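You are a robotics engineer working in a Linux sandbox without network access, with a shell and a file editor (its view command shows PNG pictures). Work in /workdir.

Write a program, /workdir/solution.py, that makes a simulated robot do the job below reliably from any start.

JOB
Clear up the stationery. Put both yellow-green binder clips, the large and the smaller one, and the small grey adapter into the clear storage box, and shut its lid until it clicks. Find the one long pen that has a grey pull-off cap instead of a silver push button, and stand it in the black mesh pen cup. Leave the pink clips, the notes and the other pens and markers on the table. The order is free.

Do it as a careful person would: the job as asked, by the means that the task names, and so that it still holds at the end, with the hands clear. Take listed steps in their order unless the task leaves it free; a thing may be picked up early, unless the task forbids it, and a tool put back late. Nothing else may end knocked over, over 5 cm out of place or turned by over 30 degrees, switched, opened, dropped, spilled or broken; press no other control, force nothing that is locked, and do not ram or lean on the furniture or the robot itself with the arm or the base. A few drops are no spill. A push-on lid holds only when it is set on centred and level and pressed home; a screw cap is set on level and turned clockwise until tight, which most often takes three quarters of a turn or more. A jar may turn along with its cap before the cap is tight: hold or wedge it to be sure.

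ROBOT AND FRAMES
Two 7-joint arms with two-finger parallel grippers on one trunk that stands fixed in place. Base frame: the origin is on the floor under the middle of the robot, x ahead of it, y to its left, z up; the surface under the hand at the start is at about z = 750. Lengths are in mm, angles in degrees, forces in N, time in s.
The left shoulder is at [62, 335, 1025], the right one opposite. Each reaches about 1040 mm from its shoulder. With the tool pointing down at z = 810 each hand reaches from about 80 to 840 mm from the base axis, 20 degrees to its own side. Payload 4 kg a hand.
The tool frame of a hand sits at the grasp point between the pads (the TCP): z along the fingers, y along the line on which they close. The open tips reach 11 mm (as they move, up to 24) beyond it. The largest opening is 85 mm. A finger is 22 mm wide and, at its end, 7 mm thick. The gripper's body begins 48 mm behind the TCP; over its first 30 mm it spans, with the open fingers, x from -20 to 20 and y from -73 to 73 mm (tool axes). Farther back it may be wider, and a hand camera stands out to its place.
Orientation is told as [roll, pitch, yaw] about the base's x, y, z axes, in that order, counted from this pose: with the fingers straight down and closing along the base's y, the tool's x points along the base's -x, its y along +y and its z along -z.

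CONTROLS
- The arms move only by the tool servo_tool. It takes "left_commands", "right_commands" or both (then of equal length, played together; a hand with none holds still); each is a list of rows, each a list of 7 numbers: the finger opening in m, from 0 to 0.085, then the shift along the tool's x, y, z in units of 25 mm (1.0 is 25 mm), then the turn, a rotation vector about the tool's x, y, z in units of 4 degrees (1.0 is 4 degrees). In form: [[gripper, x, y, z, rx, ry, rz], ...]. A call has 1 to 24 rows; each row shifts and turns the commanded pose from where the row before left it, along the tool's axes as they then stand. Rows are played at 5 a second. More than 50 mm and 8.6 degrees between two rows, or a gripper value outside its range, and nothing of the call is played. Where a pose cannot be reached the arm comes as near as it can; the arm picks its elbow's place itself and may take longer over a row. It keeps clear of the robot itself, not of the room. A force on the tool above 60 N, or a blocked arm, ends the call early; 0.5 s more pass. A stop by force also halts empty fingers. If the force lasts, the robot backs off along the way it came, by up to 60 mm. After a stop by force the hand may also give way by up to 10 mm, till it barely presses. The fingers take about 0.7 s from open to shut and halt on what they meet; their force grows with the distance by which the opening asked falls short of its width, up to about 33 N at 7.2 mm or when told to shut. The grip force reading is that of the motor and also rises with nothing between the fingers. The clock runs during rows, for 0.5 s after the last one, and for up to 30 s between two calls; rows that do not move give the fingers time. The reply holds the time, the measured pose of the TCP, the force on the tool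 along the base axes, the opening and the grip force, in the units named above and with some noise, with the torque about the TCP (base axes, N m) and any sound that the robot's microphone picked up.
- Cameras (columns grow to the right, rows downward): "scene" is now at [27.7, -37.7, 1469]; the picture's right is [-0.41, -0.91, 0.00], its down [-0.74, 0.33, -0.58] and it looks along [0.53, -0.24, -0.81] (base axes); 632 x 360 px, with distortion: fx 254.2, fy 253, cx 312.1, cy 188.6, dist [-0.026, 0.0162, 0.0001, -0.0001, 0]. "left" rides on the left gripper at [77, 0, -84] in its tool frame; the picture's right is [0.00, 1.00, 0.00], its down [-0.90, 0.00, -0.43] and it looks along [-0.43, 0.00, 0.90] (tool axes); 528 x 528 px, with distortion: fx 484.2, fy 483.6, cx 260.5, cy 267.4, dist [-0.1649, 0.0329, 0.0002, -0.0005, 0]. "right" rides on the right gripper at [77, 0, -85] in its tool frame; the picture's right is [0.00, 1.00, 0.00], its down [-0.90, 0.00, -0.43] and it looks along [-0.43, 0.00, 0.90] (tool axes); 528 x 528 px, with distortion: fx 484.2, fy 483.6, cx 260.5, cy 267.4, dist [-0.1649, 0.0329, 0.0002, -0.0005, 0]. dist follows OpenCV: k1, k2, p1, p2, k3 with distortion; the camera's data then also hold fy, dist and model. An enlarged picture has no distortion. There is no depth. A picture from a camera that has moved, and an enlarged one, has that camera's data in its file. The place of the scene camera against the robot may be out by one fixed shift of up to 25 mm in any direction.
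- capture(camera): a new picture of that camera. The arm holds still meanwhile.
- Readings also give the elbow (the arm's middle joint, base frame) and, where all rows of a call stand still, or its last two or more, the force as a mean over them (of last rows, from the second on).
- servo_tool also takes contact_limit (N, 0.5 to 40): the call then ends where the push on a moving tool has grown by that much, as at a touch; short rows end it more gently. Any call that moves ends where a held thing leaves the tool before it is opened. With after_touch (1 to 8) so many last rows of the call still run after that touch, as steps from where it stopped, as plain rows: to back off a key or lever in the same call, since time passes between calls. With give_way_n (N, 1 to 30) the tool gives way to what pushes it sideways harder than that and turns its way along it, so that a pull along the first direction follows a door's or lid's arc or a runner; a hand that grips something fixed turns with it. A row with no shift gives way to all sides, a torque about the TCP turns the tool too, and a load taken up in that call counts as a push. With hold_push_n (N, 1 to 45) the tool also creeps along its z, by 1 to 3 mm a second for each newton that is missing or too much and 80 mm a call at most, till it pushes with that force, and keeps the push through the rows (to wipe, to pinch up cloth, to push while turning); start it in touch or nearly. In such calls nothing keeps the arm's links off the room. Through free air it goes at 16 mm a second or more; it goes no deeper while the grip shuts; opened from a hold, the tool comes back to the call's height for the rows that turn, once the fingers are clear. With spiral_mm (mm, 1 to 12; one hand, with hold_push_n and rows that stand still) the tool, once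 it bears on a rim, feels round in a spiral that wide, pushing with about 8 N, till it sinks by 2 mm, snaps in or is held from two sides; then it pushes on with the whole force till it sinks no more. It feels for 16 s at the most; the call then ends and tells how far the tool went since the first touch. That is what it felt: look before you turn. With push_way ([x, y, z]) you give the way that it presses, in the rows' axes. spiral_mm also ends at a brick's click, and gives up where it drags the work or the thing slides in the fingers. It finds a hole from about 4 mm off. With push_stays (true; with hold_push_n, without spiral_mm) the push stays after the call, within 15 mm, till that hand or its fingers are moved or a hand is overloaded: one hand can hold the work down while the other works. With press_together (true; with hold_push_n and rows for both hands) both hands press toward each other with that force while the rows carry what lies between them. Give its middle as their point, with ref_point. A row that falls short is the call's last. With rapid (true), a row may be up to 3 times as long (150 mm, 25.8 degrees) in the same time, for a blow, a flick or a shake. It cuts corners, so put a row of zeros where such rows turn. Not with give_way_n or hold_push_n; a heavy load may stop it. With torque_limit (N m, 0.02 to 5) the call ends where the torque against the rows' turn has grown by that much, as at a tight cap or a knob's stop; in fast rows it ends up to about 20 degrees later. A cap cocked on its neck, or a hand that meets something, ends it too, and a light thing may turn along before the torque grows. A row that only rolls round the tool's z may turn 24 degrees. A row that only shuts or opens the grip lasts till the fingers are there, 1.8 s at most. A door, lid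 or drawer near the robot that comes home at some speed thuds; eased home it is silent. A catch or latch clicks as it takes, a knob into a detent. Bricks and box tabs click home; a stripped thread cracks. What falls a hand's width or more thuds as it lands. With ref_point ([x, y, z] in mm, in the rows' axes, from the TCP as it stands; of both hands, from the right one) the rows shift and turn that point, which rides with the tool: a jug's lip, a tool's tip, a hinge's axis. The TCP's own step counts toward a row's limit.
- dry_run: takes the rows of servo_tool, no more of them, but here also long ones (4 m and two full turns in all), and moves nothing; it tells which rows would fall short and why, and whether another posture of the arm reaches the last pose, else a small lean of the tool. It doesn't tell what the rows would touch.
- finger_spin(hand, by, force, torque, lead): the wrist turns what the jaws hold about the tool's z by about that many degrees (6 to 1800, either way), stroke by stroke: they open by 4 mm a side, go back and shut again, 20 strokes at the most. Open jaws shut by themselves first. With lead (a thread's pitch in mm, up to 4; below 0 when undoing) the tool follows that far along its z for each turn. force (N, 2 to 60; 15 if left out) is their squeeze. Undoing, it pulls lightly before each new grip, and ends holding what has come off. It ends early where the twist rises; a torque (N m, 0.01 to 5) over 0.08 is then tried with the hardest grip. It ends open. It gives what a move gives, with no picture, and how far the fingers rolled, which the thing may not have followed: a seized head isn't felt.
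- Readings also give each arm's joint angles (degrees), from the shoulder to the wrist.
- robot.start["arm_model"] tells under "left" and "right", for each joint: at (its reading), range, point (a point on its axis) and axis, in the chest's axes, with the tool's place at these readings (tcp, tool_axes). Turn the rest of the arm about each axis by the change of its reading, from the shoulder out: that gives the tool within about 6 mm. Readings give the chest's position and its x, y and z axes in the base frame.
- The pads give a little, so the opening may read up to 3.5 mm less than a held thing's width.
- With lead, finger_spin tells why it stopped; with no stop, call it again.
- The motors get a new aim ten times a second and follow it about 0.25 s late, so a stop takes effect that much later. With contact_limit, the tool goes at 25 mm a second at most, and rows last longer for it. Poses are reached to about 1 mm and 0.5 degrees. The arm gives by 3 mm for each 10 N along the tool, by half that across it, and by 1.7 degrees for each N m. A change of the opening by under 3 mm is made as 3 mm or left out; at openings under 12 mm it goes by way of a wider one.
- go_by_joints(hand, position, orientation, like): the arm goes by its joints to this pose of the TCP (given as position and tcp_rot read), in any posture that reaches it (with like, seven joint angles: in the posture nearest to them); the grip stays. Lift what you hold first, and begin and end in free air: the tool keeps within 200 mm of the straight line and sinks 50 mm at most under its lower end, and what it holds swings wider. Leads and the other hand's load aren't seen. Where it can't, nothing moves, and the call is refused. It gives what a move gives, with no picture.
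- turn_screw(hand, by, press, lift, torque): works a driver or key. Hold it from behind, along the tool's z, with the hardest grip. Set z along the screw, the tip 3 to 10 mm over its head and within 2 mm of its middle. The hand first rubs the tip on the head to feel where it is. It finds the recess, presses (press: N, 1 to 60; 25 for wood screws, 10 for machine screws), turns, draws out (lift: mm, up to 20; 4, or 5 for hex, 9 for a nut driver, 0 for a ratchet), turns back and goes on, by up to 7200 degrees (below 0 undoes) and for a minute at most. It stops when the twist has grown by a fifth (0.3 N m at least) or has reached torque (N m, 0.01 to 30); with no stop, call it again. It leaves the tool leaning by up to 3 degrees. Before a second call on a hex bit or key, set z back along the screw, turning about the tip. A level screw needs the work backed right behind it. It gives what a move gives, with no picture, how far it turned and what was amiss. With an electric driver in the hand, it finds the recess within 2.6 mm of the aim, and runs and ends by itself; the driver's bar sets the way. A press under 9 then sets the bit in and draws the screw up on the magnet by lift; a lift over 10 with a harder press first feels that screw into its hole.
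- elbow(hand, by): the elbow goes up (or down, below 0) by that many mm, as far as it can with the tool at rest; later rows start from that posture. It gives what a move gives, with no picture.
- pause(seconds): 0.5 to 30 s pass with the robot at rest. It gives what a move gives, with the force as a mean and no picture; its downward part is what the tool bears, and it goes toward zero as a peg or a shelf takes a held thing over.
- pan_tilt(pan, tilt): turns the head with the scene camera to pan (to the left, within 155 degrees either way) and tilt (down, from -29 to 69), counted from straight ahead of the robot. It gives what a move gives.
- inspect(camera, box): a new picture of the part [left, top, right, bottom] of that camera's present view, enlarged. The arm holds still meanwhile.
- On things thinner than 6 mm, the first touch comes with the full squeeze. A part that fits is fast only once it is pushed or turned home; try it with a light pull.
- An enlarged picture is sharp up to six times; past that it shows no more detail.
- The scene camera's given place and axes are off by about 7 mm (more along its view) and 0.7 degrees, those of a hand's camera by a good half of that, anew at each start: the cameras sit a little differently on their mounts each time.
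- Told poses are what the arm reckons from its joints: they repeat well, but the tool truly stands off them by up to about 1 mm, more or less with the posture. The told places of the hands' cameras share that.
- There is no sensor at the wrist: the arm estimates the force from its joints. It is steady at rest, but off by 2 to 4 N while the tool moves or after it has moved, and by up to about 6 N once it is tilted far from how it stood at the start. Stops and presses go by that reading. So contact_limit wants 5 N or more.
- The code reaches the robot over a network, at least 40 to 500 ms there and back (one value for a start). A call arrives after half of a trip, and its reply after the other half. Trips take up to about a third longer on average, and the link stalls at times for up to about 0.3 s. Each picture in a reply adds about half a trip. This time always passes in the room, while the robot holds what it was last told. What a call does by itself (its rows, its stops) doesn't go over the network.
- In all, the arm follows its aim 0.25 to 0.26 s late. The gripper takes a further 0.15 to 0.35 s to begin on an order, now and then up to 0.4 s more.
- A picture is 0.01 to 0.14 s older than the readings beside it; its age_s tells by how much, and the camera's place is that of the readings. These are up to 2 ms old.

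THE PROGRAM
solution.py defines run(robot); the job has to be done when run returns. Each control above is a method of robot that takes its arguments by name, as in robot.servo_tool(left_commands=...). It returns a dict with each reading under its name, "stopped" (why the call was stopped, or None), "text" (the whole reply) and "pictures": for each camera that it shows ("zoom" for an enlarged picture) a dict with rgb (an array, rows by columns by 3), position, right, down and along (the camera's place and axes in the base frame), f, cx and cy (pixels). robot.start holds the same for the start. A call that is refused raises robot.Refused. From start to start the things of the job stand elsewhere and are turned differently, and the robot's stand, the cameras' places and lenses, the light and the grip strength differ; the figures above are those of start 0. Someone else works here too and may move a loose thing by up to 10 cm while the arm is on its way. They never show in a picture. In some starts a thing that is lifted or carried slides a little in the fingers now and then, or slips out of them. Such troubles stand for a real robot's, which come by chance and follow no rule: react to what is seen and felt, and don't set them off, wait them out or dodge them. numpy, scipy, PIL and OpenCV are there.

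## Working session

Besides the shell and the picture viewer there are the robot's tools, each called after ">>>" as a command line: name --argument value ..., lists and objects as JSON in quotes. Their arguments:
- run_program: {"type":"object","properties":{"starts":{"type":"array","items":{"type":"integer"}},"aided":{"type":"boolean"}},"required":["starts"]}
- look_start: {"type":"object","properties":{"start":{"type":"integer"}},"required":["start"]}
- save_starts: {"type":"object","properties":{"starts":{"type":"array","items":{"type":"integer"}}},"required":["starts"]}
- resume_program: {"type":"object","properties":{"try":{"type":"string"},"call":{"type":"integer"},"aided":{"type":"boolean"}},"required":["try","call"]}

Start 0 reads:
clock: 0.0
left_position: [453.0, 79.8, 1101.6]
left_tcp_rot: [0.0, 0.0, 0.0]
left_force: [0.0, 0.0, 0.0]
left_ft_torque: [0.0, 0.0, 0.0]
left_width: 85.3
left_gripper_force: 0.0
left_joint angles: [19.9, 22.5, -20.1, 69.5, 7.5, 89.2, 141.4]
left_elbow: [211.1, 280.9, 1414.1]
right_position: [405.0, -218.9, 1143.5]
right_tcp_rot: [0.0, -0.1, -0.1]
right_force: [0.0, 0.0, 0.0]
right_ft_torque: [0.0, 0.0, 0.0]
right_width: 85.3
right_gripper_force: 0.0
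right_joint angles: [-33.0, 15.8, -68.2, 80.2, 14.8, 93.6, 146.5]
right_elbow: [146.0, -397.1, 1431.0]
chest position: [0.2, -0.0, 1024.7]
chest axes: [[1.0, -0.0002, 0.0], [0.0002, 1.0, 0.0], [0.0, 0.0, 1.0]]
head pan, tilt: [-24.2, 54.5]
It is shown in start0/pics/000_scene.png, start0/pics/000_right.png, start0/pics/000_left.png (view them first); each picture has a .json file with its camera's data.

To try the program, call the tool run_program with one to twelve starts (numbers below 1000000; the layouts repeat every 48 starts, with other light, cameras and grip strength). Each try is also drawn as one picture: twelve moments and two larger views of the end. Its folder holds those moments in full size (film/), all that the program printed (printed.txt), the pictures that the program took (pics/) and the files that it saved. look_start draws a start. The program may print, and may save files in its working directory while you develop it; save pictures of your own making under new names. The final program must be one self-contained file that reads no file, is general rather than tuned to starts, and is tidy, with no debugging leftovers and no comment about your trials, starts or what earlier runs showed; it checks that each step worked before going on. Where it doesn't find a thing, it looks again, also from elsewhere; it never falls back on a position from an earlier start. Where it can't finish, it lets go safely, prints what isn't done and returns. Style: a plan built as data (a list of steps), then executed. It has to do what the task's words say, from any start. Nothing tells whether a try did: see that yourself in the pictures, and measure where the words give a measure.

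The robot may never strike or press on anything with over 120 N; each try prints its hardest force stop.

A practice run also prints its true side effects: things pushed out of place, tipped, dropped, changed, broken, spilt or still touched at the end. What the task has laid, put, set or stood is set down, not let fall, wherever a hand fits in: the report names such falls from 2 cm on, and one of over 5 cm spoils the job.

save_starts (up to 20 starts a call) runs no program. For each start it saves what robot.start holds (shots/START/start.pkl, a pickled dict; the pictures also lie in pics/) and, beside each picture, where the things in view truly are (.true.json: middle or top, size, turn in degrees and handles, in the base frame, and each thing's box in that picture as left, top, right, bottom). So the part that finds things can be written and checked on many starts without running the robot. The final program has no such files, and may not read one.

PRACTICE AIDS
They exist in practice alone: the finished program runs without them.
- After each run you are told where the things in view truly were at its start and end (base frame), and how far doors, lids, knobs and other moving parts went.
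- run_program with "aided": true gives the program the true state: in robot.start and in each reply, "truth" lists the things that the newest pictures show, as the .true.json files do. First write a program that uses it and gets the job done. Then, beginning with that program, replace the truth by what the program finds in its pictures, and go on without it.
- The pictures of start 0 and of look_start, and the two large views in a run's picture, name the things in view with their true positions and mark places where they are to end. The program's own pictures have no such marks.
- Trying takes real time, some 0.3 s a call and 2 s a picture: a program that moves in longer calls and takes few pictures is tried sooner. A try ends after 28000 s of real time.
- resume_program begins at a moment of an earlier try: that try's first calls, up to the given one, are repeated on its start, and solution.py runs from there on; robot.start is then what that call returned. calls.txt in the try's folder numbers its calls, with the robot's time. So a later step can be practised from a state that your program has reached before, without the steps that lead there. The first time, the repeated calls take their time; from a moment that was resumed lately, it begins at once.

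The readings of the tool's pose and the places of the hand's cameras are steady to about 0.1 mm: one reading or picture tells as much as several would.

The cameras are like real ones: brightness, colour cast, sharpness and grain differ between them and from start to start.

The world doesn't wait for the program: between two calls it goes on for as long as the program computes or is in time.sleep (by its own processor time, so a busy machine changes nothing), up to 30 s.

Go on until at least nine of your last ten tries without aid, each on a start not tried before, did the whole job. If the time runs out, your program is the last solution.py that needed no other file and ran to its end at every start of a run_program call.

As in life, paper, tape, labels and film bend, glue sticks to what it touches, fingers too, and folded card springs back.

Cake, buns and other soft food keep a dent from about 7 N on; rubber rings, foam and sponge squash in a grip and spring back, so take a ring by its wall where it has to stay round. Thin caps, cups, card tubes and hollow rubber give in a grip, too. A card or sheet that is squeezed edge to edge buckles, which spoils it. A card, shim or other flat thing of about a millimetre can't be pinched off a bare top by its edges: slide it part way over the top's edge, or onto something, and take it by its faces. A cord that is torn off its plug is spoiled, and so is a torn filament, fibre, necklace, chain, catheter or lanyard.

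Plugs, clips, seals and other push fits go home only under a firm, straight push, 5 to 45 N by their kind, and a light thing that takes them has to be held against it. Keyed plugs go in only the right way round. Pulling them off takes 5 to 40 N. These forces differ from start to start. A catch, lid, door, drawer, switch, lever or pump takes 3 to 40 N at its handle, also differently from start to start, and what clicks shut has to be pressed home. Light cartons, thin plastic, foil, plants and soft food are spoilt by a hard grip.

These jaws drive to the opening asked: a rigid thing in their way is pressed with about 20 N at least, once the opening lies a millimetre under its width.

```bash
cd /workdir; ls -laR . | head -60; cat start0/pics/*.json; nproc; free -g; python3 -V; pip list 2>/dev/null | head -60
```

```text
.:
total 16
drwxr-xr-x  4 agent agent 4096 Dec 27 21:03 .
drwxr-xr-x 22 root  root  4096 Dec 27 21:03 ..
drwxr-xr-x  2 agent agent 4096 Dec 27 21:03 pics
drwxr-xr-x  3 agent agent 4096 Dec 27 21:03 start0

./pics:
total 8
drwxr-xr-x 2 agent agent 4096 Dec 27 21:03 .
drwxr-xr-x 4 agent agent 4096 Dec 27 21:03 ..

./start0:
total 12
drwxr-xr-x 3 agent agent 4096 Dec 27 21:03 .
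drwxr-xr-x 4 agent agent 4096 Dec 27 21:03 ..
drwxr-xr-x 2 agent agent 4096 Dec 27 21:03 pics

./start0/pics:
total 1160
drwxr-xr-x 2 agent agent   4096 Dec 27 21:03 .
drwxr-xr-x 3 agent agent   4096 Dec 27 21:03 ..
-rw-r--r-- 1 agent agent    273 Jan  1  1970 000_left.json
-rw-r--r-- 1 agent agent 382283 Jan  1  1970 000_left.png
-rw-r--r-- 1 agent agent    275 Jan  1  1970 000_right.json
-rw-r--r-- 1 agent agent 417589 Jan  1  1970 000_right.png
-rw-r--r-- 1 agent agent    273 Jan  1  1970 000_scene.json
-rw-r--r-- 1 agent agent 360494 Jan  1  1970 000_scene.png
{"position": [375.3, 79.4, 1186.4], "right": [0.0009, 1.0, -0.0012], "down": [0.9025, -0.0003, 0.4308], "along": [0.4308, -0.0014, -0.9025], "f": 484.2, "cx": 260.5, "cy": 267.4, "fy": 483.6, "dist": [-0.1649, 0.0329, 0.0002, -0.0005, 0], "model": "radial", "age_s": 0.017}{"position": [327.7, -219.1, 1228.0], "right": [0.0021, 1.0, -0.0009], "down": [0.9018, -0.0014, 0.4322], "along": [0.4322, -0.0017, -0.9018], "f": 484.2, "cx": 260.5, "cy": 267.4, "fy": 483.6, "dist": [-0.1649, 0.0329, 0.0002, -0.0005, 0], "model": "radial", "age_s": 0.035}{"position": [27.7, -37.7, 1469.0], "right": [-0.4108, -0.9117, 0.0], "down": [-0.7424, 0.3345, -0.5805], "along": [0.5293, -0.2385, -0.8143], "f": 254.2, "cx": 312.1, "cy": 188.6, "fy": 253.0, "dist": [-0.026, 0.0162, 0.0001, -0.0001, 0], "model": "radial", "age_s": 0.02}2
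               total        used        free      shared  buff/cache   available
Mem:               3           0           3           0           0           3
Swap:              0           0           0
Python 3.13.15
```

View /workdir/start0/pics/000_scene.png

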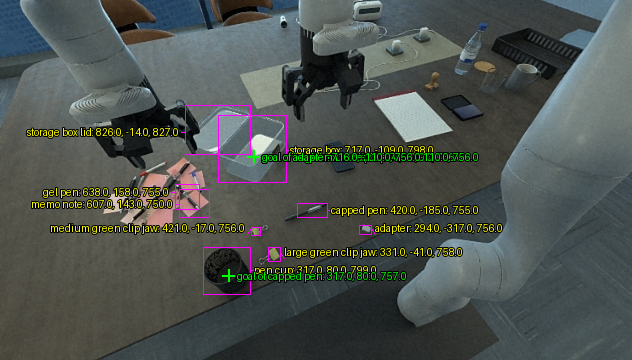

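View /workdir/start0/pics/000_right.png

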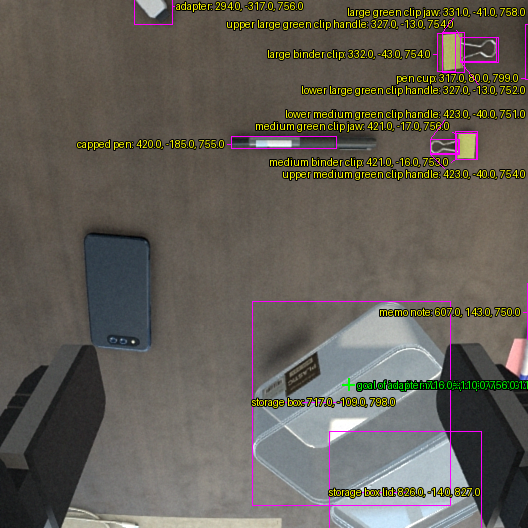

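View /workdir/start0/pics/000_left.png

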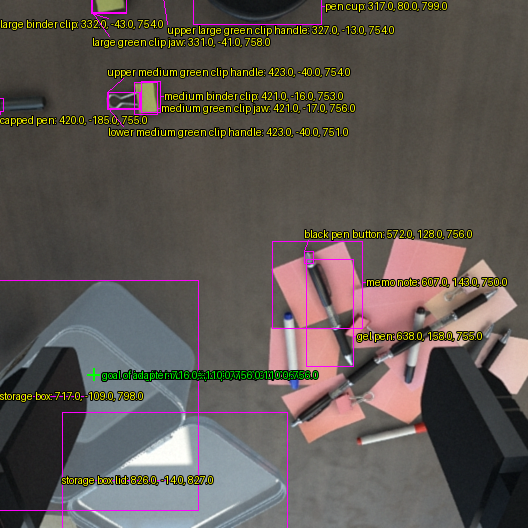

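>>> save_starts --starts '[0,1,2,3,4,5,6,7,8,9,10,11,12,13,14,15,16,17,18,19]'

```text
shots/0: start.pkl, pics/000_scene.true.json, pics/000_right.true.json, pics/000_left.true.json
shots/1: start.pkl, pics/000_scene.true.json, pics/000_right.true.json, pics/000_left.true.json
shots/2: start.pkl, pics/000_scene.true.json, pics/000_right.true.json, pics/000_left.true.json
shots/3: start.pkl, pics/000_scene.true.json, pics/000_right.true.json, pics/000_left.true.json
shots/4: start.pkl, pics/000_scene.true.json, pics/000_right.true.json, pics/000_left.true.json
shots/5: start.pkl, pics/000_scene.true.json, pics/000_right.true.json, pics/000_left.true.json
shots/6: start.pkl, pics/000_scene.true.json, pics/000_right.true.json, pics/000_left.true.json
shots/7: start.pkl, pics/000_scene.true.json, pics/000_right.true.json, pics/000_left.true.json
shots/8: start.pkl, pics/000_scene.true.json, pics/000_right.true.json, pics/000_left.true.json
shots/9: start.pkl, pics/000_scene.true.json, pics/000_right.true.json, pics/000_left.true.json
shots/10: start.pkl, pics/000_scene.true.json, pics/000_right.true.json, pics/000_left.true.json
shots/11: start.pkl, pics/000_scene.true.json, pics/000_right.true.json, pics/000_left.true.json
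shots/12: start.pkl, pics/000_scene.true.json, pics/000_right.true.json, pics/000_left.true.json
shots/13: start.pkl, pics/000_scene.true.json, pics/000_right.true.json, pics/000_left.true.json
shots/14: start.pkl, pics/000_scene.true.json, pics/000_right.true.json, pics/000_left.true.json
shots/15: start.pkl, pics/000_scene.true.json, pics/000_right.true.json, pics/000_left.true.json
shots/16: start.pkl, pics/000_scene.true.json, pics/000_right.true.json, pics/000_left.true.json
shots/17: start.pkl, pics/000_scene.true.json, pics/000_right.true.json, pics/000_left.true.json
shots/18: start.pkl, pics/000_scene.true.json, pics/000_right.true.json, pics/000_left.true.json
shots/19: start.pkl, pics/000_scene.true.json, pics/000_right.true.json, pics/000_left.true.json
```

```bash
cd /workdir; cat shots/0/pics/000_scene.true.json; echo; cat shots/0/pics/000_left.true.json | head -c 5000; echo; python3 -c "
import pickle
s=pickle.load(open('shots/0/start.pkl','rb'))
for k,v in s.items():
    if k=='pictures':
        for c,p in v.items(): print(c,{a:(b if a!='rgb' else b.shape) for a,b in p.items()})
    else: print(k,repr(v))
"
```

```text
{"time_s": 0.0, "things": [{"name": "large binder clip", "centre": [332.0, -43.0, 754.0], "size": [21.0, 32.0, 10.0], "yaw": 98.0, "tilt": 4, "foot_top_z": [749.0, 760.0]}, {"name": "storage box", "centre": [717.0, -109.0, 798.0], "size": [149.0, 222.0, 95.0], "yaw": 41.0, "tilt": 0, "foot_top_z": [750.0, 845.0], "box": [218, 115, 286, 182]}, {"name": "medium binder clip", "centre": [421.0, -16.0, 753.0], "size": [17.0, 25.0, 7.0], "yaw": -85.0, "tilt": 3, "foot_top_z": [749.0, 757.0]}, {"name": "adapter", "centre": [294.0, -317.0, 756.0], "size": [31.0, 18.0, 12.0], "yaw": -141.0, "tilt": 0, "foot_top_z": [750.0, 762.0], "box": [359, 225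, 371, 234]}, {"name": "storage box lid", "centre": [826.0, -14.0, 827.0], "handles": [[882.0, 35.0, 840.0]], "moves": "turns", "axis": [-0.66, 0.75, 0.0], "pivot": [771.0, -62.0, 843.0], "now": 182.3, "shut_open": [0.0, 182.0], "box": [185, 105, 250, 154]}, {"name": "capped pen", "centre": [420.0, -185.0, 755.0], "size": [10.0, 10.0, 130.0], "yaw": 0.0, "tilt": 90, "foot_top_z": [748.0, 762.0], "box": [297, 203, 327, 217]}, {"name": "pen cup", "centre": [317.0, 80.0, 799.0], "size": [90.0, 90.0, 97.0], "yaw": -150.0, "tilt": 0, "foot_top_z": [750.0, 847.0], "box": [203, 247, 250, 294]}, {"name": "medium green clip jaw", "centre": [421.0, -17.0, 756.0], "moves": "turns", "axis": [-1.0, -0.08, 0.0], "pivot": [420.0, -9.0, 759.0], "now": -0.0, "shut_open": [0.0, 36.0], "box": [251, 227, 260, 235]}, {"name": "black pen button", "centre": [572.0, 128.0, 756.0], "handles": [[566.0, 126.0, 756.0]], "moves": "slides", "axis": [0.92, 0.38, 0.0], "now": -0.0, "shut_open": [0.0, 7.0]}, {"name": "upper medium green clip handle", "centre": [423.0, -40.0, 754.0], "handles": [[424.0, -52.0, 753.0]], "moves": "turns", "axis": [-1.0, -0.08, 0.0], "pivot": [421.0, -24.0, 755.0], "now": -0.0, "shut_open": [0.0, 163.0]}, {"name": "lower medium green clip handle", "centre": [423.0, -40.0, 751.0], "handles": [[424.0, -52.0, 751.0]], "moves": "turns", "axis": [1.0, 0.08, 0.0], "pivot": [421.0, -24.0, 752.0], "now": -0.0, "shut_open": [0.0, 163.0]}, {"name": "upper large green clip handle", "centre": [327.0, -13.0, 754.0], "handles": [[325.0, 2.0, 753.0]], "moves": "turns", "axis": [0.99, 0.14, 0.0], "pivot": [330.0, -33.0, 755.0], "now": -0.0, "shut_open": [0.0, 162.0]}, {"name": "lower large green clip handle", "centre": [327.0, -13.0, 752.0], "handles": [[325.0, 2.0, 751.0]], "moves": "turns",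 "axis": [-0.99, -0.14, 0.0], "pivot": [330.0, -33.0, 753.0], "now": -0.0, "shut_open": [0.0, 162.0]}, {"name": "large green clip jaw", "centre": [331.0, -41.0, 758.0], "moves": "turns", "axis": [0.99, 0.14, 0.0], "pivot": [333.0, -52.0, 761.0], "now": -0.0, "shut_open": [0.0, 36.0], "box": [268, 247, 280, 261]}, {"name": "memo note", "centre": [607.0, 143.0, 750.0], "corners": [[658.0, 124.0, 750.0], [627.0, 193.0, 750.0], [557.0, 163.0, 750.0], [588.0, 93.0, 750.0]], "top_z": 750.0, "own_corners": [[588.0, 93.0, 750.0], [658.0, 124.0, 750.0], [627.0, 193.0, 750.0], [557.0, 163.0, 750.0]], "lies_open": 1.0, "box": [179, 189, 209, 217]}, {"name": "gel pen", "centre": [638.0, 158.0, 755.0], "size": [15.0, 11.0, 135.0], "yaw": 113.0, "tilt": 90, "foot_top_z": [749.0, 762.0], "box": [175, 184, 199, 209]}]}
{"time_s": 0.0, "things": [{"name": "large binder clip", "centre": [332.0, -43.0, 754.0], "size": [21.0, 32.0, 10.0], "yaw": 98.0, "tilt": 4, "foot_top_z": [749.0, 760.0], "box": [91, -14, 126, 13]}, {"name": "storage box", "centre": [717.0, -109.0, 798.0], "size": [149.0, 222.0, 95.0], "yaw": 41.0, "tilt": 0, "foot_top_z": [750.0, 845.0], "box": [-26, 280, 198, 510]}, {"name": "medium binder clip", "centre": [421.0, -16.0, 753.0], "size": [17.0, 25.0, 7.0], "yaw": -85.0, "tilt": 3, "foot_top_z": [749.0, 757.0], "box": [141, 81, 160, 112]}, {"name": "adapter", "centre": [294.0, -317.0, 756.0], "size": [31.0, 18.0, 12.0], "yaw": -141.0, "tilt": 0, "foot_top_z": [750.0, 762.0]}, {"name": "storage box lid", "centre": [826.0, -14.0, 827.0], "handles": [[882.0, 35.0, 840.0]], "moves": "turns", "axis": [-0.66, 0.75, 0.0], "pivot": [771.0, -62.0, 843.0], "now": 182.3, "shut_open": [0.0, 182.0], "box": [62, 412, 287, 553]}, {"name": "capped pen", "centre": [420.0, -185.0, 755.0],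 "size": [10.0, 10.0, 130.0], "yaw": 0.0, "tilt": 90, "foot_top_z": [748.0, 762.0], "box": [-21, 98, 3, 111]}, {"name": "pen cup", "centre": [317.0, 80.0, 799.0], "size": [90.0, 90.0, 97.0], "yaw": -150.0, "tilt": 0, "foot_top_z": [750.0, 847.0], "box": [193, -17, 321, 24]}, {"name": "medium green clip jaw", "centre": [421.0, -17.0, 756.0], "moves": "turns", "axis": [-1.0, -0.08, 0.0], "pivot": [420.0, -9.0, 759.0], "now": -0.0, "shut_open": [0.0, 36.0], "box": [134, 82, 157, 114]}, {"name": "black pen button", "centre": [572.0, 128.0, 756.0], "handles": [[566.0, 126.0, 756.0]], "moves": "slides", "axis": [0.92, 0.38, 0.0], "now": -0.0, "shut_open": [0.0, 7.0], "box": [304, 251, 313, 263]}, {"name": "upper medium green clip handle", "centre": [423.0, -40.0, 754.0], "handles": [[424.0, -52.0, 753.0]], "moves": "turns", "axis": [-1.0, -0.08, 0.0], "pivot": [421.0, -24.0, 755.0], "now": -0.0, "shut_open": [0.0, 163.0], "box": [107, 92, 140, 109]}, {"name": "lower medium green clip handle", "centre": [423.0, -40.0, 751.0], "handles": [[424.0, -52.0, 751.0]], "moves": "turns", "axis": [1.0, 0.08, 0.0], "pivot": [421.0, -24.0, 752.0], "now": -0.0, "shut_open": [0.0, 163.0], "box": [108, 92, 139, 108]}, {"name": "upper large green clip handle", "centre": [327.0, -13.0, 754.0], "handles": [[325.0, 2.0, 753.0]], "moves": "turns", "axis": [0.99, 0.14, 0.0], "pivot": [330.0, -33.0, 755.0], "now": -0.0, "shut_open": [0.0, 162.0], "box": [121, -16, 163, -3]}, {"name": "lower large green clip handle", "centre": [327.0, -13.0, 752.0], "handles": [[325.0, 2.0, 751.0]], "moves": "turns", "axis": [-0.99, -0.14, 0.0], "pivot": [330.0, -33.0, 753.0], "now": -0.0, "shut_open": [0.0, 162.0]}, {"name": "large green clip jaw", "centre": [331.0, -41.0, 758.0], "moves": "turns", "axis": [0.99, 0.14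, 0.0], "pivot": [333.0, -52.0, 761.0], "now": -0.0, "shut_open": [0.0, 36.0], "box": [92, -14, 126, 12]}, {"name": "memo note", "centre": [607.0, 143.0, 750.0], "corners": [[658.0, 124.0, 750.0], [627.0, 193.0, 750.0], [557.0, 163.0, 750.0], [588.0, 93.0, 750.0]], "top_z": 750.0, "own_corners": [[588.0, 93.0, 750.0], [658.0, 124.0, 750.0], [627.0, 193.0, 750.0], [557.0, 163.0, 750.0]], "lies_open": 1.0, "box": [272, 241, 362, 328]}, {"name": "gel pen", "centre": [638.0, 158.0, 755.0], "size": [15.0, 11.0, 135.0], "yaw": 113.0, "tilt": 90, "foot_top_z": [749.0, 762.0], "box": [306, 259, 353, 366]}]}
stopped None
text 'clock: 0.0\nleft_position: [453.0, 79.8, 1101.6]\nleft_tcp_rot: [0.0, 0.0, 0.0]\nleft_force: [0.0, 0.0, 0.0]\nleft_ft_torque: [0.0, 0.0, 0.0]\nleft_width: 85.3\nleft_gripper_force: 0.0\nleft_joint angles: [19.9, 22.5, -20.1, 69.5, 7.5, 89.2, 141.4]\nleft_elbow: [211.1, 280.9, 1414.1]\nright_position: [405.0, -218.9, 1143.5]\nright_tcp_rot: [0.0, -0.1, -0.1]\nright_force: [0.0, 0.0, 0.0]\nright_ft_torque: [0.0, 0.0, 0.0]\nright_width: 85.3\nright_gripper_force: 0.0\nright_joint angles: [-33.0, 15.8, -68.2, 80.2, 14.8, 93.6, 146.5]\nright_elbow: [146.0, -397.1, 1431.0]\nchest position: [0.2, -0.0, 1024.7]\nchest axes: [[1.0, -0.0002, 0.0], [0.0002, 1.0, 0.0], [0.0, 0.0, 1.0]]\nhead pan, tilt: [-24.2, 54.5]'
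clock 0.0
left_position [453.0, 79.8, 1101.6]
left_tcp_rot [0.0, 0.0, 0.0]
left_force [0.0, 0.0, 0.0]
left_ft_torque [0.0, 0.0, 0.0]
left_width 85.3
left_gripper_force 0.0
left_joint angles [19.9, 22.5, -20.1, 69.5, 7.5, 89.2, 141.4]
left_elbow [211.1, 280.9, 1414.1]
right_position [405.0, -218.9, 1143.5]
right_tcp_rot [0.0, -0.1, -0.1]
right_force [0.0, 0.0, 0.0]
right_ft_torque [0.0, 0.0, 0.0]
right_width 85.3
right_gripper_force 0.0
right_joint angles [-33.0, 15.8, -68.2, 80.2, 14.8, 93.6, 146.5]
right_elbow [146.0, -397.1, 1431.0]
chest position [0.2, -0.0, 1024.7]
chest axes [[1.0, -0.0002, 0.0], [0.0002, 1.0, 0.0], [0.0, 0.0, 1.0]]
head pan, tilt [-24.2, 54.5]
scene {'position': array([  27.7,  -37.7, 1469. ]), 'right': array([-0.4108, -0.9117,  0.    ]), 'down': array([-0.7424,  0.3345, -0.5805]), 'along': array([ 0.5293, -0.2385, -0.8143]), 'f': 254.2, 'cx': 312.1, 'cy': 188.6, 'fy': 253.0, 'dist': array([-0.026 ,  0.0162,  0.0001, -0.0001,  0.    ]), 'model': 'radial', 'age_s': 0.02, 'rgb': (360, 632, 3)}
right {'position': array([ 327.7, -219.1, 1228. ]), 'right': array([ 2.1e-03,  1.0e+00, -9.0e-04]), 'down': array([ 0.9018, -0.0014,  0.4322]), 'along': array([ 0.4322, -0.0017, -0.9018]), 'f': 484.2, 'cx': 260.5, 'cy': 267.4, 'fy': 483.6, 'dist': array([-0.1649,  0.0329,  0.0002, -0.0005,  0.    ]), 'model': 'radial', 'age_s': 0.035, 'rgb': (528, 528, 3)}
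left {'position': array([ 375.3,   79.4, 1186.4]), 'right': array([ 9.0e-04,  1.0e+00, -1.2e-03]), 'down': array([ 9.025e-01, -3.000e-04,  4.308e-01]), 'along': array([ 0.4308, -0.0014, -0.9025]), 'f': 484.2, 'cx': 260.5, 'cy': 267.4, 'fy': 483.6, 'dist': array([-0.1649,  0.0329,  0.0002, -0.0005,  0.    ]), 'model': 'radial', 'age_s': 0.017, 'rgb': (528, 528, 3)}
arm_model {'left': {'at': [19.89, 22.48, -20.06, 69.53, 7.54, 89.19, 141.39], 'range': [[-175.0, 175.0], [-126.0, 126.0], [-175.0, 175.0], [2.0, 145.0], [-175.0, 175.0], [-117.0, 117.0], [-175.0, 175.0]], 'point': [[60.0, 330.0, -128.4], [61.8, 335.1, 0.0], [139.6, 313.7, 194.4], [211.3, 281.4, 389.6], [370.2, 146.3, 387.7], [452.8, 80.0, 386.3], [452.8, 79.8, 218.8]], 'axis': [[0.0, 0.0, -1.0], [0.3403, 0.9403, 0.0], [0.3595, -0.1301, 0.924], [0.6176, 0.7755, -0.1311], [0.7811, -0.6243, -0.0133], [0.6244, 0.7811, 0.0001], [0.0007, -0.0005, -1.0]], 'slides': [False, False, False, False, False, False, False], 'tcp': [452.9, 79.7, 76.8], 'tool_axes': [[-1.0, 0.0004, -0.0007], [0.0004, 1.0, -0.0005], [0.0007, -0.0005, -1.0]]}, 'right': {'at': [-32.95, 15.83, -68.18, 80.17, 14.78, 93.6, 146.45], 'range': [[-175.0, 175.0], [-126.0, 126.0], [-175.0, 175.0], [2.0, 145.0], [-175.0, 175.0], [-117.0, 117.0], [-175.0, 175.0]], 'point': [[60.0, -330.0, -128.4], [57.1, -334.5, 0.0], [101.8, -371.1, 202.4], [146.4, -397.2, 406.4], [316.4, -277.4, 421.4], [404.5, -218.9, 428.3], [404.7, -218.8, 260.8]], 'axis': [[0.0, 0.0, 1.0], [0.544, 0.8391, 0.0], [-0.2289, 0.1484, -0.9621], [-0.5472, 0.7978, 0.2532], [-0.8323, -0.5505, -0.0644], [-0.5516, 0.8341, -0.0014], [-0.0021, 0.0003, 1.0]], 'slides': [False, False, False, False, False, False, False], 'tcp': [405.0, -218.9, 118.8], 'tool_axes': [[-1.0, 0.0013, -0.0021], [0.0013, 1.0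, -0.0003], [0.0021, -0.0003, -1.0]]}}
```

>>> save_starts --starts '[20,21,22,23,24,25,26,27,28,29]'

```text
shots/20: start.pkl, pics/000_scene.true.json, pics/000_right.true.json, pics/000_left.true.json
shots/21: start.pkl, pics/000_scene.true.json, pics/000_right.true.json, pics/000_left.true.json
shots/22: start.pkl, pics/000_scene.true.json, pics/000_right.true.json, pics/000_left.true.json
shots/23: start.pkl, pics/000_scene.true.json, pics/000_right.true.json, pics/000_left.true.json
shots/24: start.pkl, pics/000_scene.true.json, pics/000_right.true.json, pics/000_left.true.json
shots/25: start.pkl, pics/000_scene.true.json, pics/000_right.true.json, pics/000_left.true.json
shots/26: start.pkl, pics/000_scene.true.json, pics/000_right.true.json, pics/000_left.true.json
shots/27: start.pkl, pics/000_scene.true.json, pics/000_right.true.json, pics/000_left.true.json
shots/28: start.pkl, pics/000_scene.true.json, pics/000_right.true.json, pics/000_left.true.json
shots/29: start.pkl, pics/000_scene.true.json, pics/000_right.true.json, pics/000_left.true.json
```

```bash
cd /workdir; mkdir -p dev viz; cat > dev/mont.py <<'E'
import sys, numpy as np, cv2, json
from PIL import Image
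for k in range(0,30,6):
    ims=[]
    for s in range(k,k+6):
        im=cv2.imread(f'shots/{s}/pics/000_scene.png')
        im=cv2.resize(im,None,fx=1.3,fy=1.3,interpolation=cv2.INTER_CUBIC)
        cv2.putText(im,str(s),(5,25),0,0.9,(0,255,255),2)
        ims.append(im)
    cv2.imwrite(f'viz/m{k}.png',np.vstack([np.hstack(ims[i:i+2]) for i in (0,2,4)]))
for s in range(30):
    T={}
    for c in ('scene','left','right'):
        for t in json.load(open(f'shots/{s}/pics/000_{c}.true.json'))['things']: T[t['name']]=t
    o=f'{s:2d} '
    for n in ['storage box','pen cup','capped pen','adapter','large binder clip','medium binder clip','memo note']:
        t=T.get(n)
        o+=f"| {n[:6]} {[int(x) for x in t['centre']]} {t.get('yaw','')}" if t else f'| {n} -'
    print(o, T['storage box lid']['now'], set(T)-{'storage box','pen cup','capped pen','adapter','large binder clip','medium binder clip','memo note'} if s==0 else len(T))
E
python3 dev/mont.py
```

```text
 0 | storag [717, -109, 798] 41.0| pen cu [317, 80, 799] -150.0| capped [420, -185, 755] 0.0| adapte [294, -317, 756] -141.0| large  [332, -43, 754] 98.0| medium [421, -16, 753] -85.0| memo n [607, 143, 750]  182.3 {'lower large green clip handle', 'lower medium green clip handle', 'upper large green clip handle', 'gel pen', 'storage box lid', 'upper medium green clip handle', 'large green clip jaw', 'black pen button', 'medium green clip jaw'}
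 1 | storag [637, -93, 798] 114.0| pen cu [388, 101, 799] 84.0| capped [470, -235, 755] 0.0| adapte [331, -32, 756] 22.0| large  [400, 200, 754] -53.0| medium [404, -237, 753] -78.0| memo note - 182.3 13
 2 | storag [845, -58, 798] -109.0| pen cu [558, 455, 799] 47.0| capped [470, -185, 755] 0.0| adapte [445, 55, 756] 31.0| large  [340, -4, 754] 117.0| medium [488, 136, 753] -90.0| memo note - 182.3 14
 3 | storag [691, -137, 798] -130.0| pen cu [471, 435, 799] -64.0| capped [520, -185, 755] 0.0| adapte [472, -174, 756] 68.0| large  [523, -71, 754] 160.0| medium [427, 46, 753] 91.0| memo n [707, 143, 750]  182.3 16
 4 | storag [776, -176, 798] 93.0| pen cu [515, 202, 799] 153.0| capped [520, -235, 755] 0.0| adapte [648, -288, 756] -73.0| large  [497, 53, 754] -97.0| medium [589, 49, 753] 2.0| memo note - 182.3 11
 5 | storag [834, -176, 798] 67.0| pen cu [589, 421, 799] 42.0| capped [520, -185, 755] 0.0| adapte [375, -185, 756] -46.0| large  [542, 139, 754] -76.0| medium [647, 157, 753] -82.0| memo note - 182.3 7
 6 | storag [823, -123, 798] 38.0| pen cu [416, 313, 799] -122.0| capped [470, -235, 755] 0.0| adapte [622, -179, 756] 31.0| large  [397, 65, 754] 20.0| medium binder clip -| memo n [657, 93, 750]  182.3 15
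 7 | storag [775, -155, 798] 152.0| pen cu [485, 367, 799] -119.0| capped [520, -285, 755] 0.0| adapte [495, -398, 756] 78.0| large  [504, -162, 754] 97.0| medium [447, -300, 753] 112.0| memo note - 182.3 11
 8 | storag [811, -255, 798] 30.0| pen cu [445, 336, 799] -136.0| capped [470, -285, 755] 0.0| adapte [584, -378, 756] 7.0| large  [412, 73, 754] 81.0| medium [333, 23, 753] 148.0| memo n [646, 145, 750]  182.3 14
 9 | storag [621, -130, 798] 0.0| pen cu [547, 328, 799] -69.0| capped [470, -235, 755] 0.0| adapte [653, -292, 756] -19.0| large  [730, -9, 754] -115.0| medium [484, 48, 753] 122.0| memo n [646, 195, 750]  182.3 15
10 | storag [799, -163, 798] 47.0| pen cu [413, 420, 799] -92.0| capped [420, -235, 755] 0.0| adapte [358, -116, 756] 11.0| large  [399, 2, 754] -126.0| medium [359, 61, 753] 37.0| memo note - 182.3 14
11 | storag [754, -223, 798] 45.0| pen cu [614, 378, 799] 120.0| capped [520, -235, 755] 0.0| adapte [507, -339, 756] 124.0| large  [634, -31, 754] 126.0| medium [409, -115, 753] -80.0| memo note - 182.3 10
12 | storag [662, -65, 798] 79.0| pen cu [477, 357, 799] 8.0| capped [420, -235, 755] 0.0| adapte [447, -325, 756] -177.0| large  [404, 67, 754] 104.0| medium [380, -55, 753] -4.0| memo note - 182.3 12
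13 | storag [763, -46, 798] 37.0| pen cu [619, 438, 799] 1.0| capped [470, -185, 755] 0.0| adapte [330, -174, 756] -2.0| large  [473, 11, 754] 175.0| medium [328, 229, 753] 49.0| memo note - 182.3 12
14 | storag [736, -117, 798] 169.0| pen cu [457, 392, 799] 129.0| capped [470, -235, 755] 0.0| adapte [548, -361, 756] -63.0| large  [362, 224, 754] 116.0| medium [355, -194, 753] -131.0| memo note - 182.3 10
15 | storag [651, -136, 798] -101.0| pen cu [496, 401, 799] -173.0| capped [470, -235, 755] 0.0| adapte [411, 4, 756] 156.0| large  [611, 269, 754] 130.0| medium [691, -3, 753] 111.0| memo note - 182.3 7
16 | storag [593, -179, 798] 170.0| pen cu [400, 307, 799] -60.0| capped [420, -235, 755] 0.0| adapte [377, -351, 756] 112.0| large binder clip -| medium [335, -70, 753] -168.0| memo n [596, 195, 750]  182.3 15
17 | storag [596, -199, 798] -88.0| pen cu [457, 101, 799] -61.0| capped [420, -285, 755] 0.0| adapte [391, -158, 756] -121.0| large  [349, 106, 754] -54.0| medium [459, -61, 753] -167.0| memo note - 182.3 8
18 | storag [794, -183, 798] -156.0| pen cu [385, 413, 799] -18.0| capped [420, -235, 755] 0.0| adapte [345, -208, 756] -92.0| large  [289, -55, 754] -111.0| medium [398, 3, 753] -128.0| memo note - 182.3 13
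19 | storag [693, -279, 798] 54.0| pen cu [408, 43, 799] 114.0| capped [420, -285, 755] 0.0| adapte [487, -68, 756] -25.0| large  [375, 182, 754] 159.0| medium [316, -88, 753] 129.0| memo note - 182.3 14
20 | storag [795, -146, 798] -27.0| pen cu [323, 130, 799] 108.0| capped [420, -185, 755] 0.0| adapte [454, -256, 756] 78.0| large  [506, 311, 754] -178.0| medium [464, -64, 753] 19.0| memo n [596, 245, 750]  182.3 15
21 | storag [726, -182, 798] -54.0| pen cu [624, 487, 799] -115.0| capped [520, -185, 755] 0.0| adapte [459, -221, 756] 16.0| large  [584, 334, 754] 52.0| medium [657, 58, 753] 98.0| memo note - 182.3 10
22 | storag [829, -188, 798] 4.0| pen cu [551, 299, 799] 2.0| capped [470, -235, 755] 0.0| adapte [358, -75, 756] 135.0| large  [732, 21, 754] -138.0| medium [365, 76, 753] 37.0| memo note - 182.3 10
23 | storag [650, -87, 798] -38.0| pen cu [378, 395, 799] -152.0| capped [420, -185, 755] 0.0| adapte [362, 97, 756] 58.0| large  [434, -66, 754] 5.0| medium [416, 36, 753] 161.0| memo n [596, 245, 750]  182.3 15
24 | storag [681, -293, 798] 114.0| pen cu [425, 200, 799] -87.0| capped [470, -285, 755] 0.0| adapte [476, -137, 756] 110.0| large  [456, 32, 754] 124.0| medium [374, 79, 753] -16.0| memo n [646, 145, 750]  182.3 15
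25 | storag [881, -104, 798] -142.0| pen cu [571, 226, 799] -8.0| capped [520, -185, 755] 0.0| adapte [473, -166, 756] 25.0| large  [471, 221, 754] -18.0| medium [428, 87, 753] 158.0| memo note - 182.3 14
26 | storag [639, -228, 798] 150.0| pen cu [370, 198, 799] -157.0| capped [470, -235, 755] 0.0| adapte [492, -372, 756] -70.0| large  [467, 19, 754] -144.0| medium [324, -250, 753] -67.0| memo note - 182.3 12
27 | storag [718, -226, 798] 13.0| pen cu [472, 263, 799] 126.0| capped [370, -235, 755] 0.0| adapte [236, 45, 756] -132.0| large  [420, 56, 754] 107.0| medium [442, -17, 753] 167.0| memo n [557, 93, 750]  182.3 15
28 | storag [637, -58, 798] 75.0| pen cu [409, 343, 799] -32.0| capped [470, -185, 755] 0.0| adapte [364, 100, 756] 87.0| large  [464, -55, 754] 28.0| medium [363, -132, 753] 60.0| memo note - 182.3 14
29 | storag [594, -245, 798] 26.0| pen cu [329, 113, 799] 46.0| capped [420, -235, 755] 0.0| adapte [289, -182, 756] -145.0| large  [586, -74, 754] -173.0| medium [307, -5, 753] -166.0| memo n [596, 195, 750]  182.3 15
```

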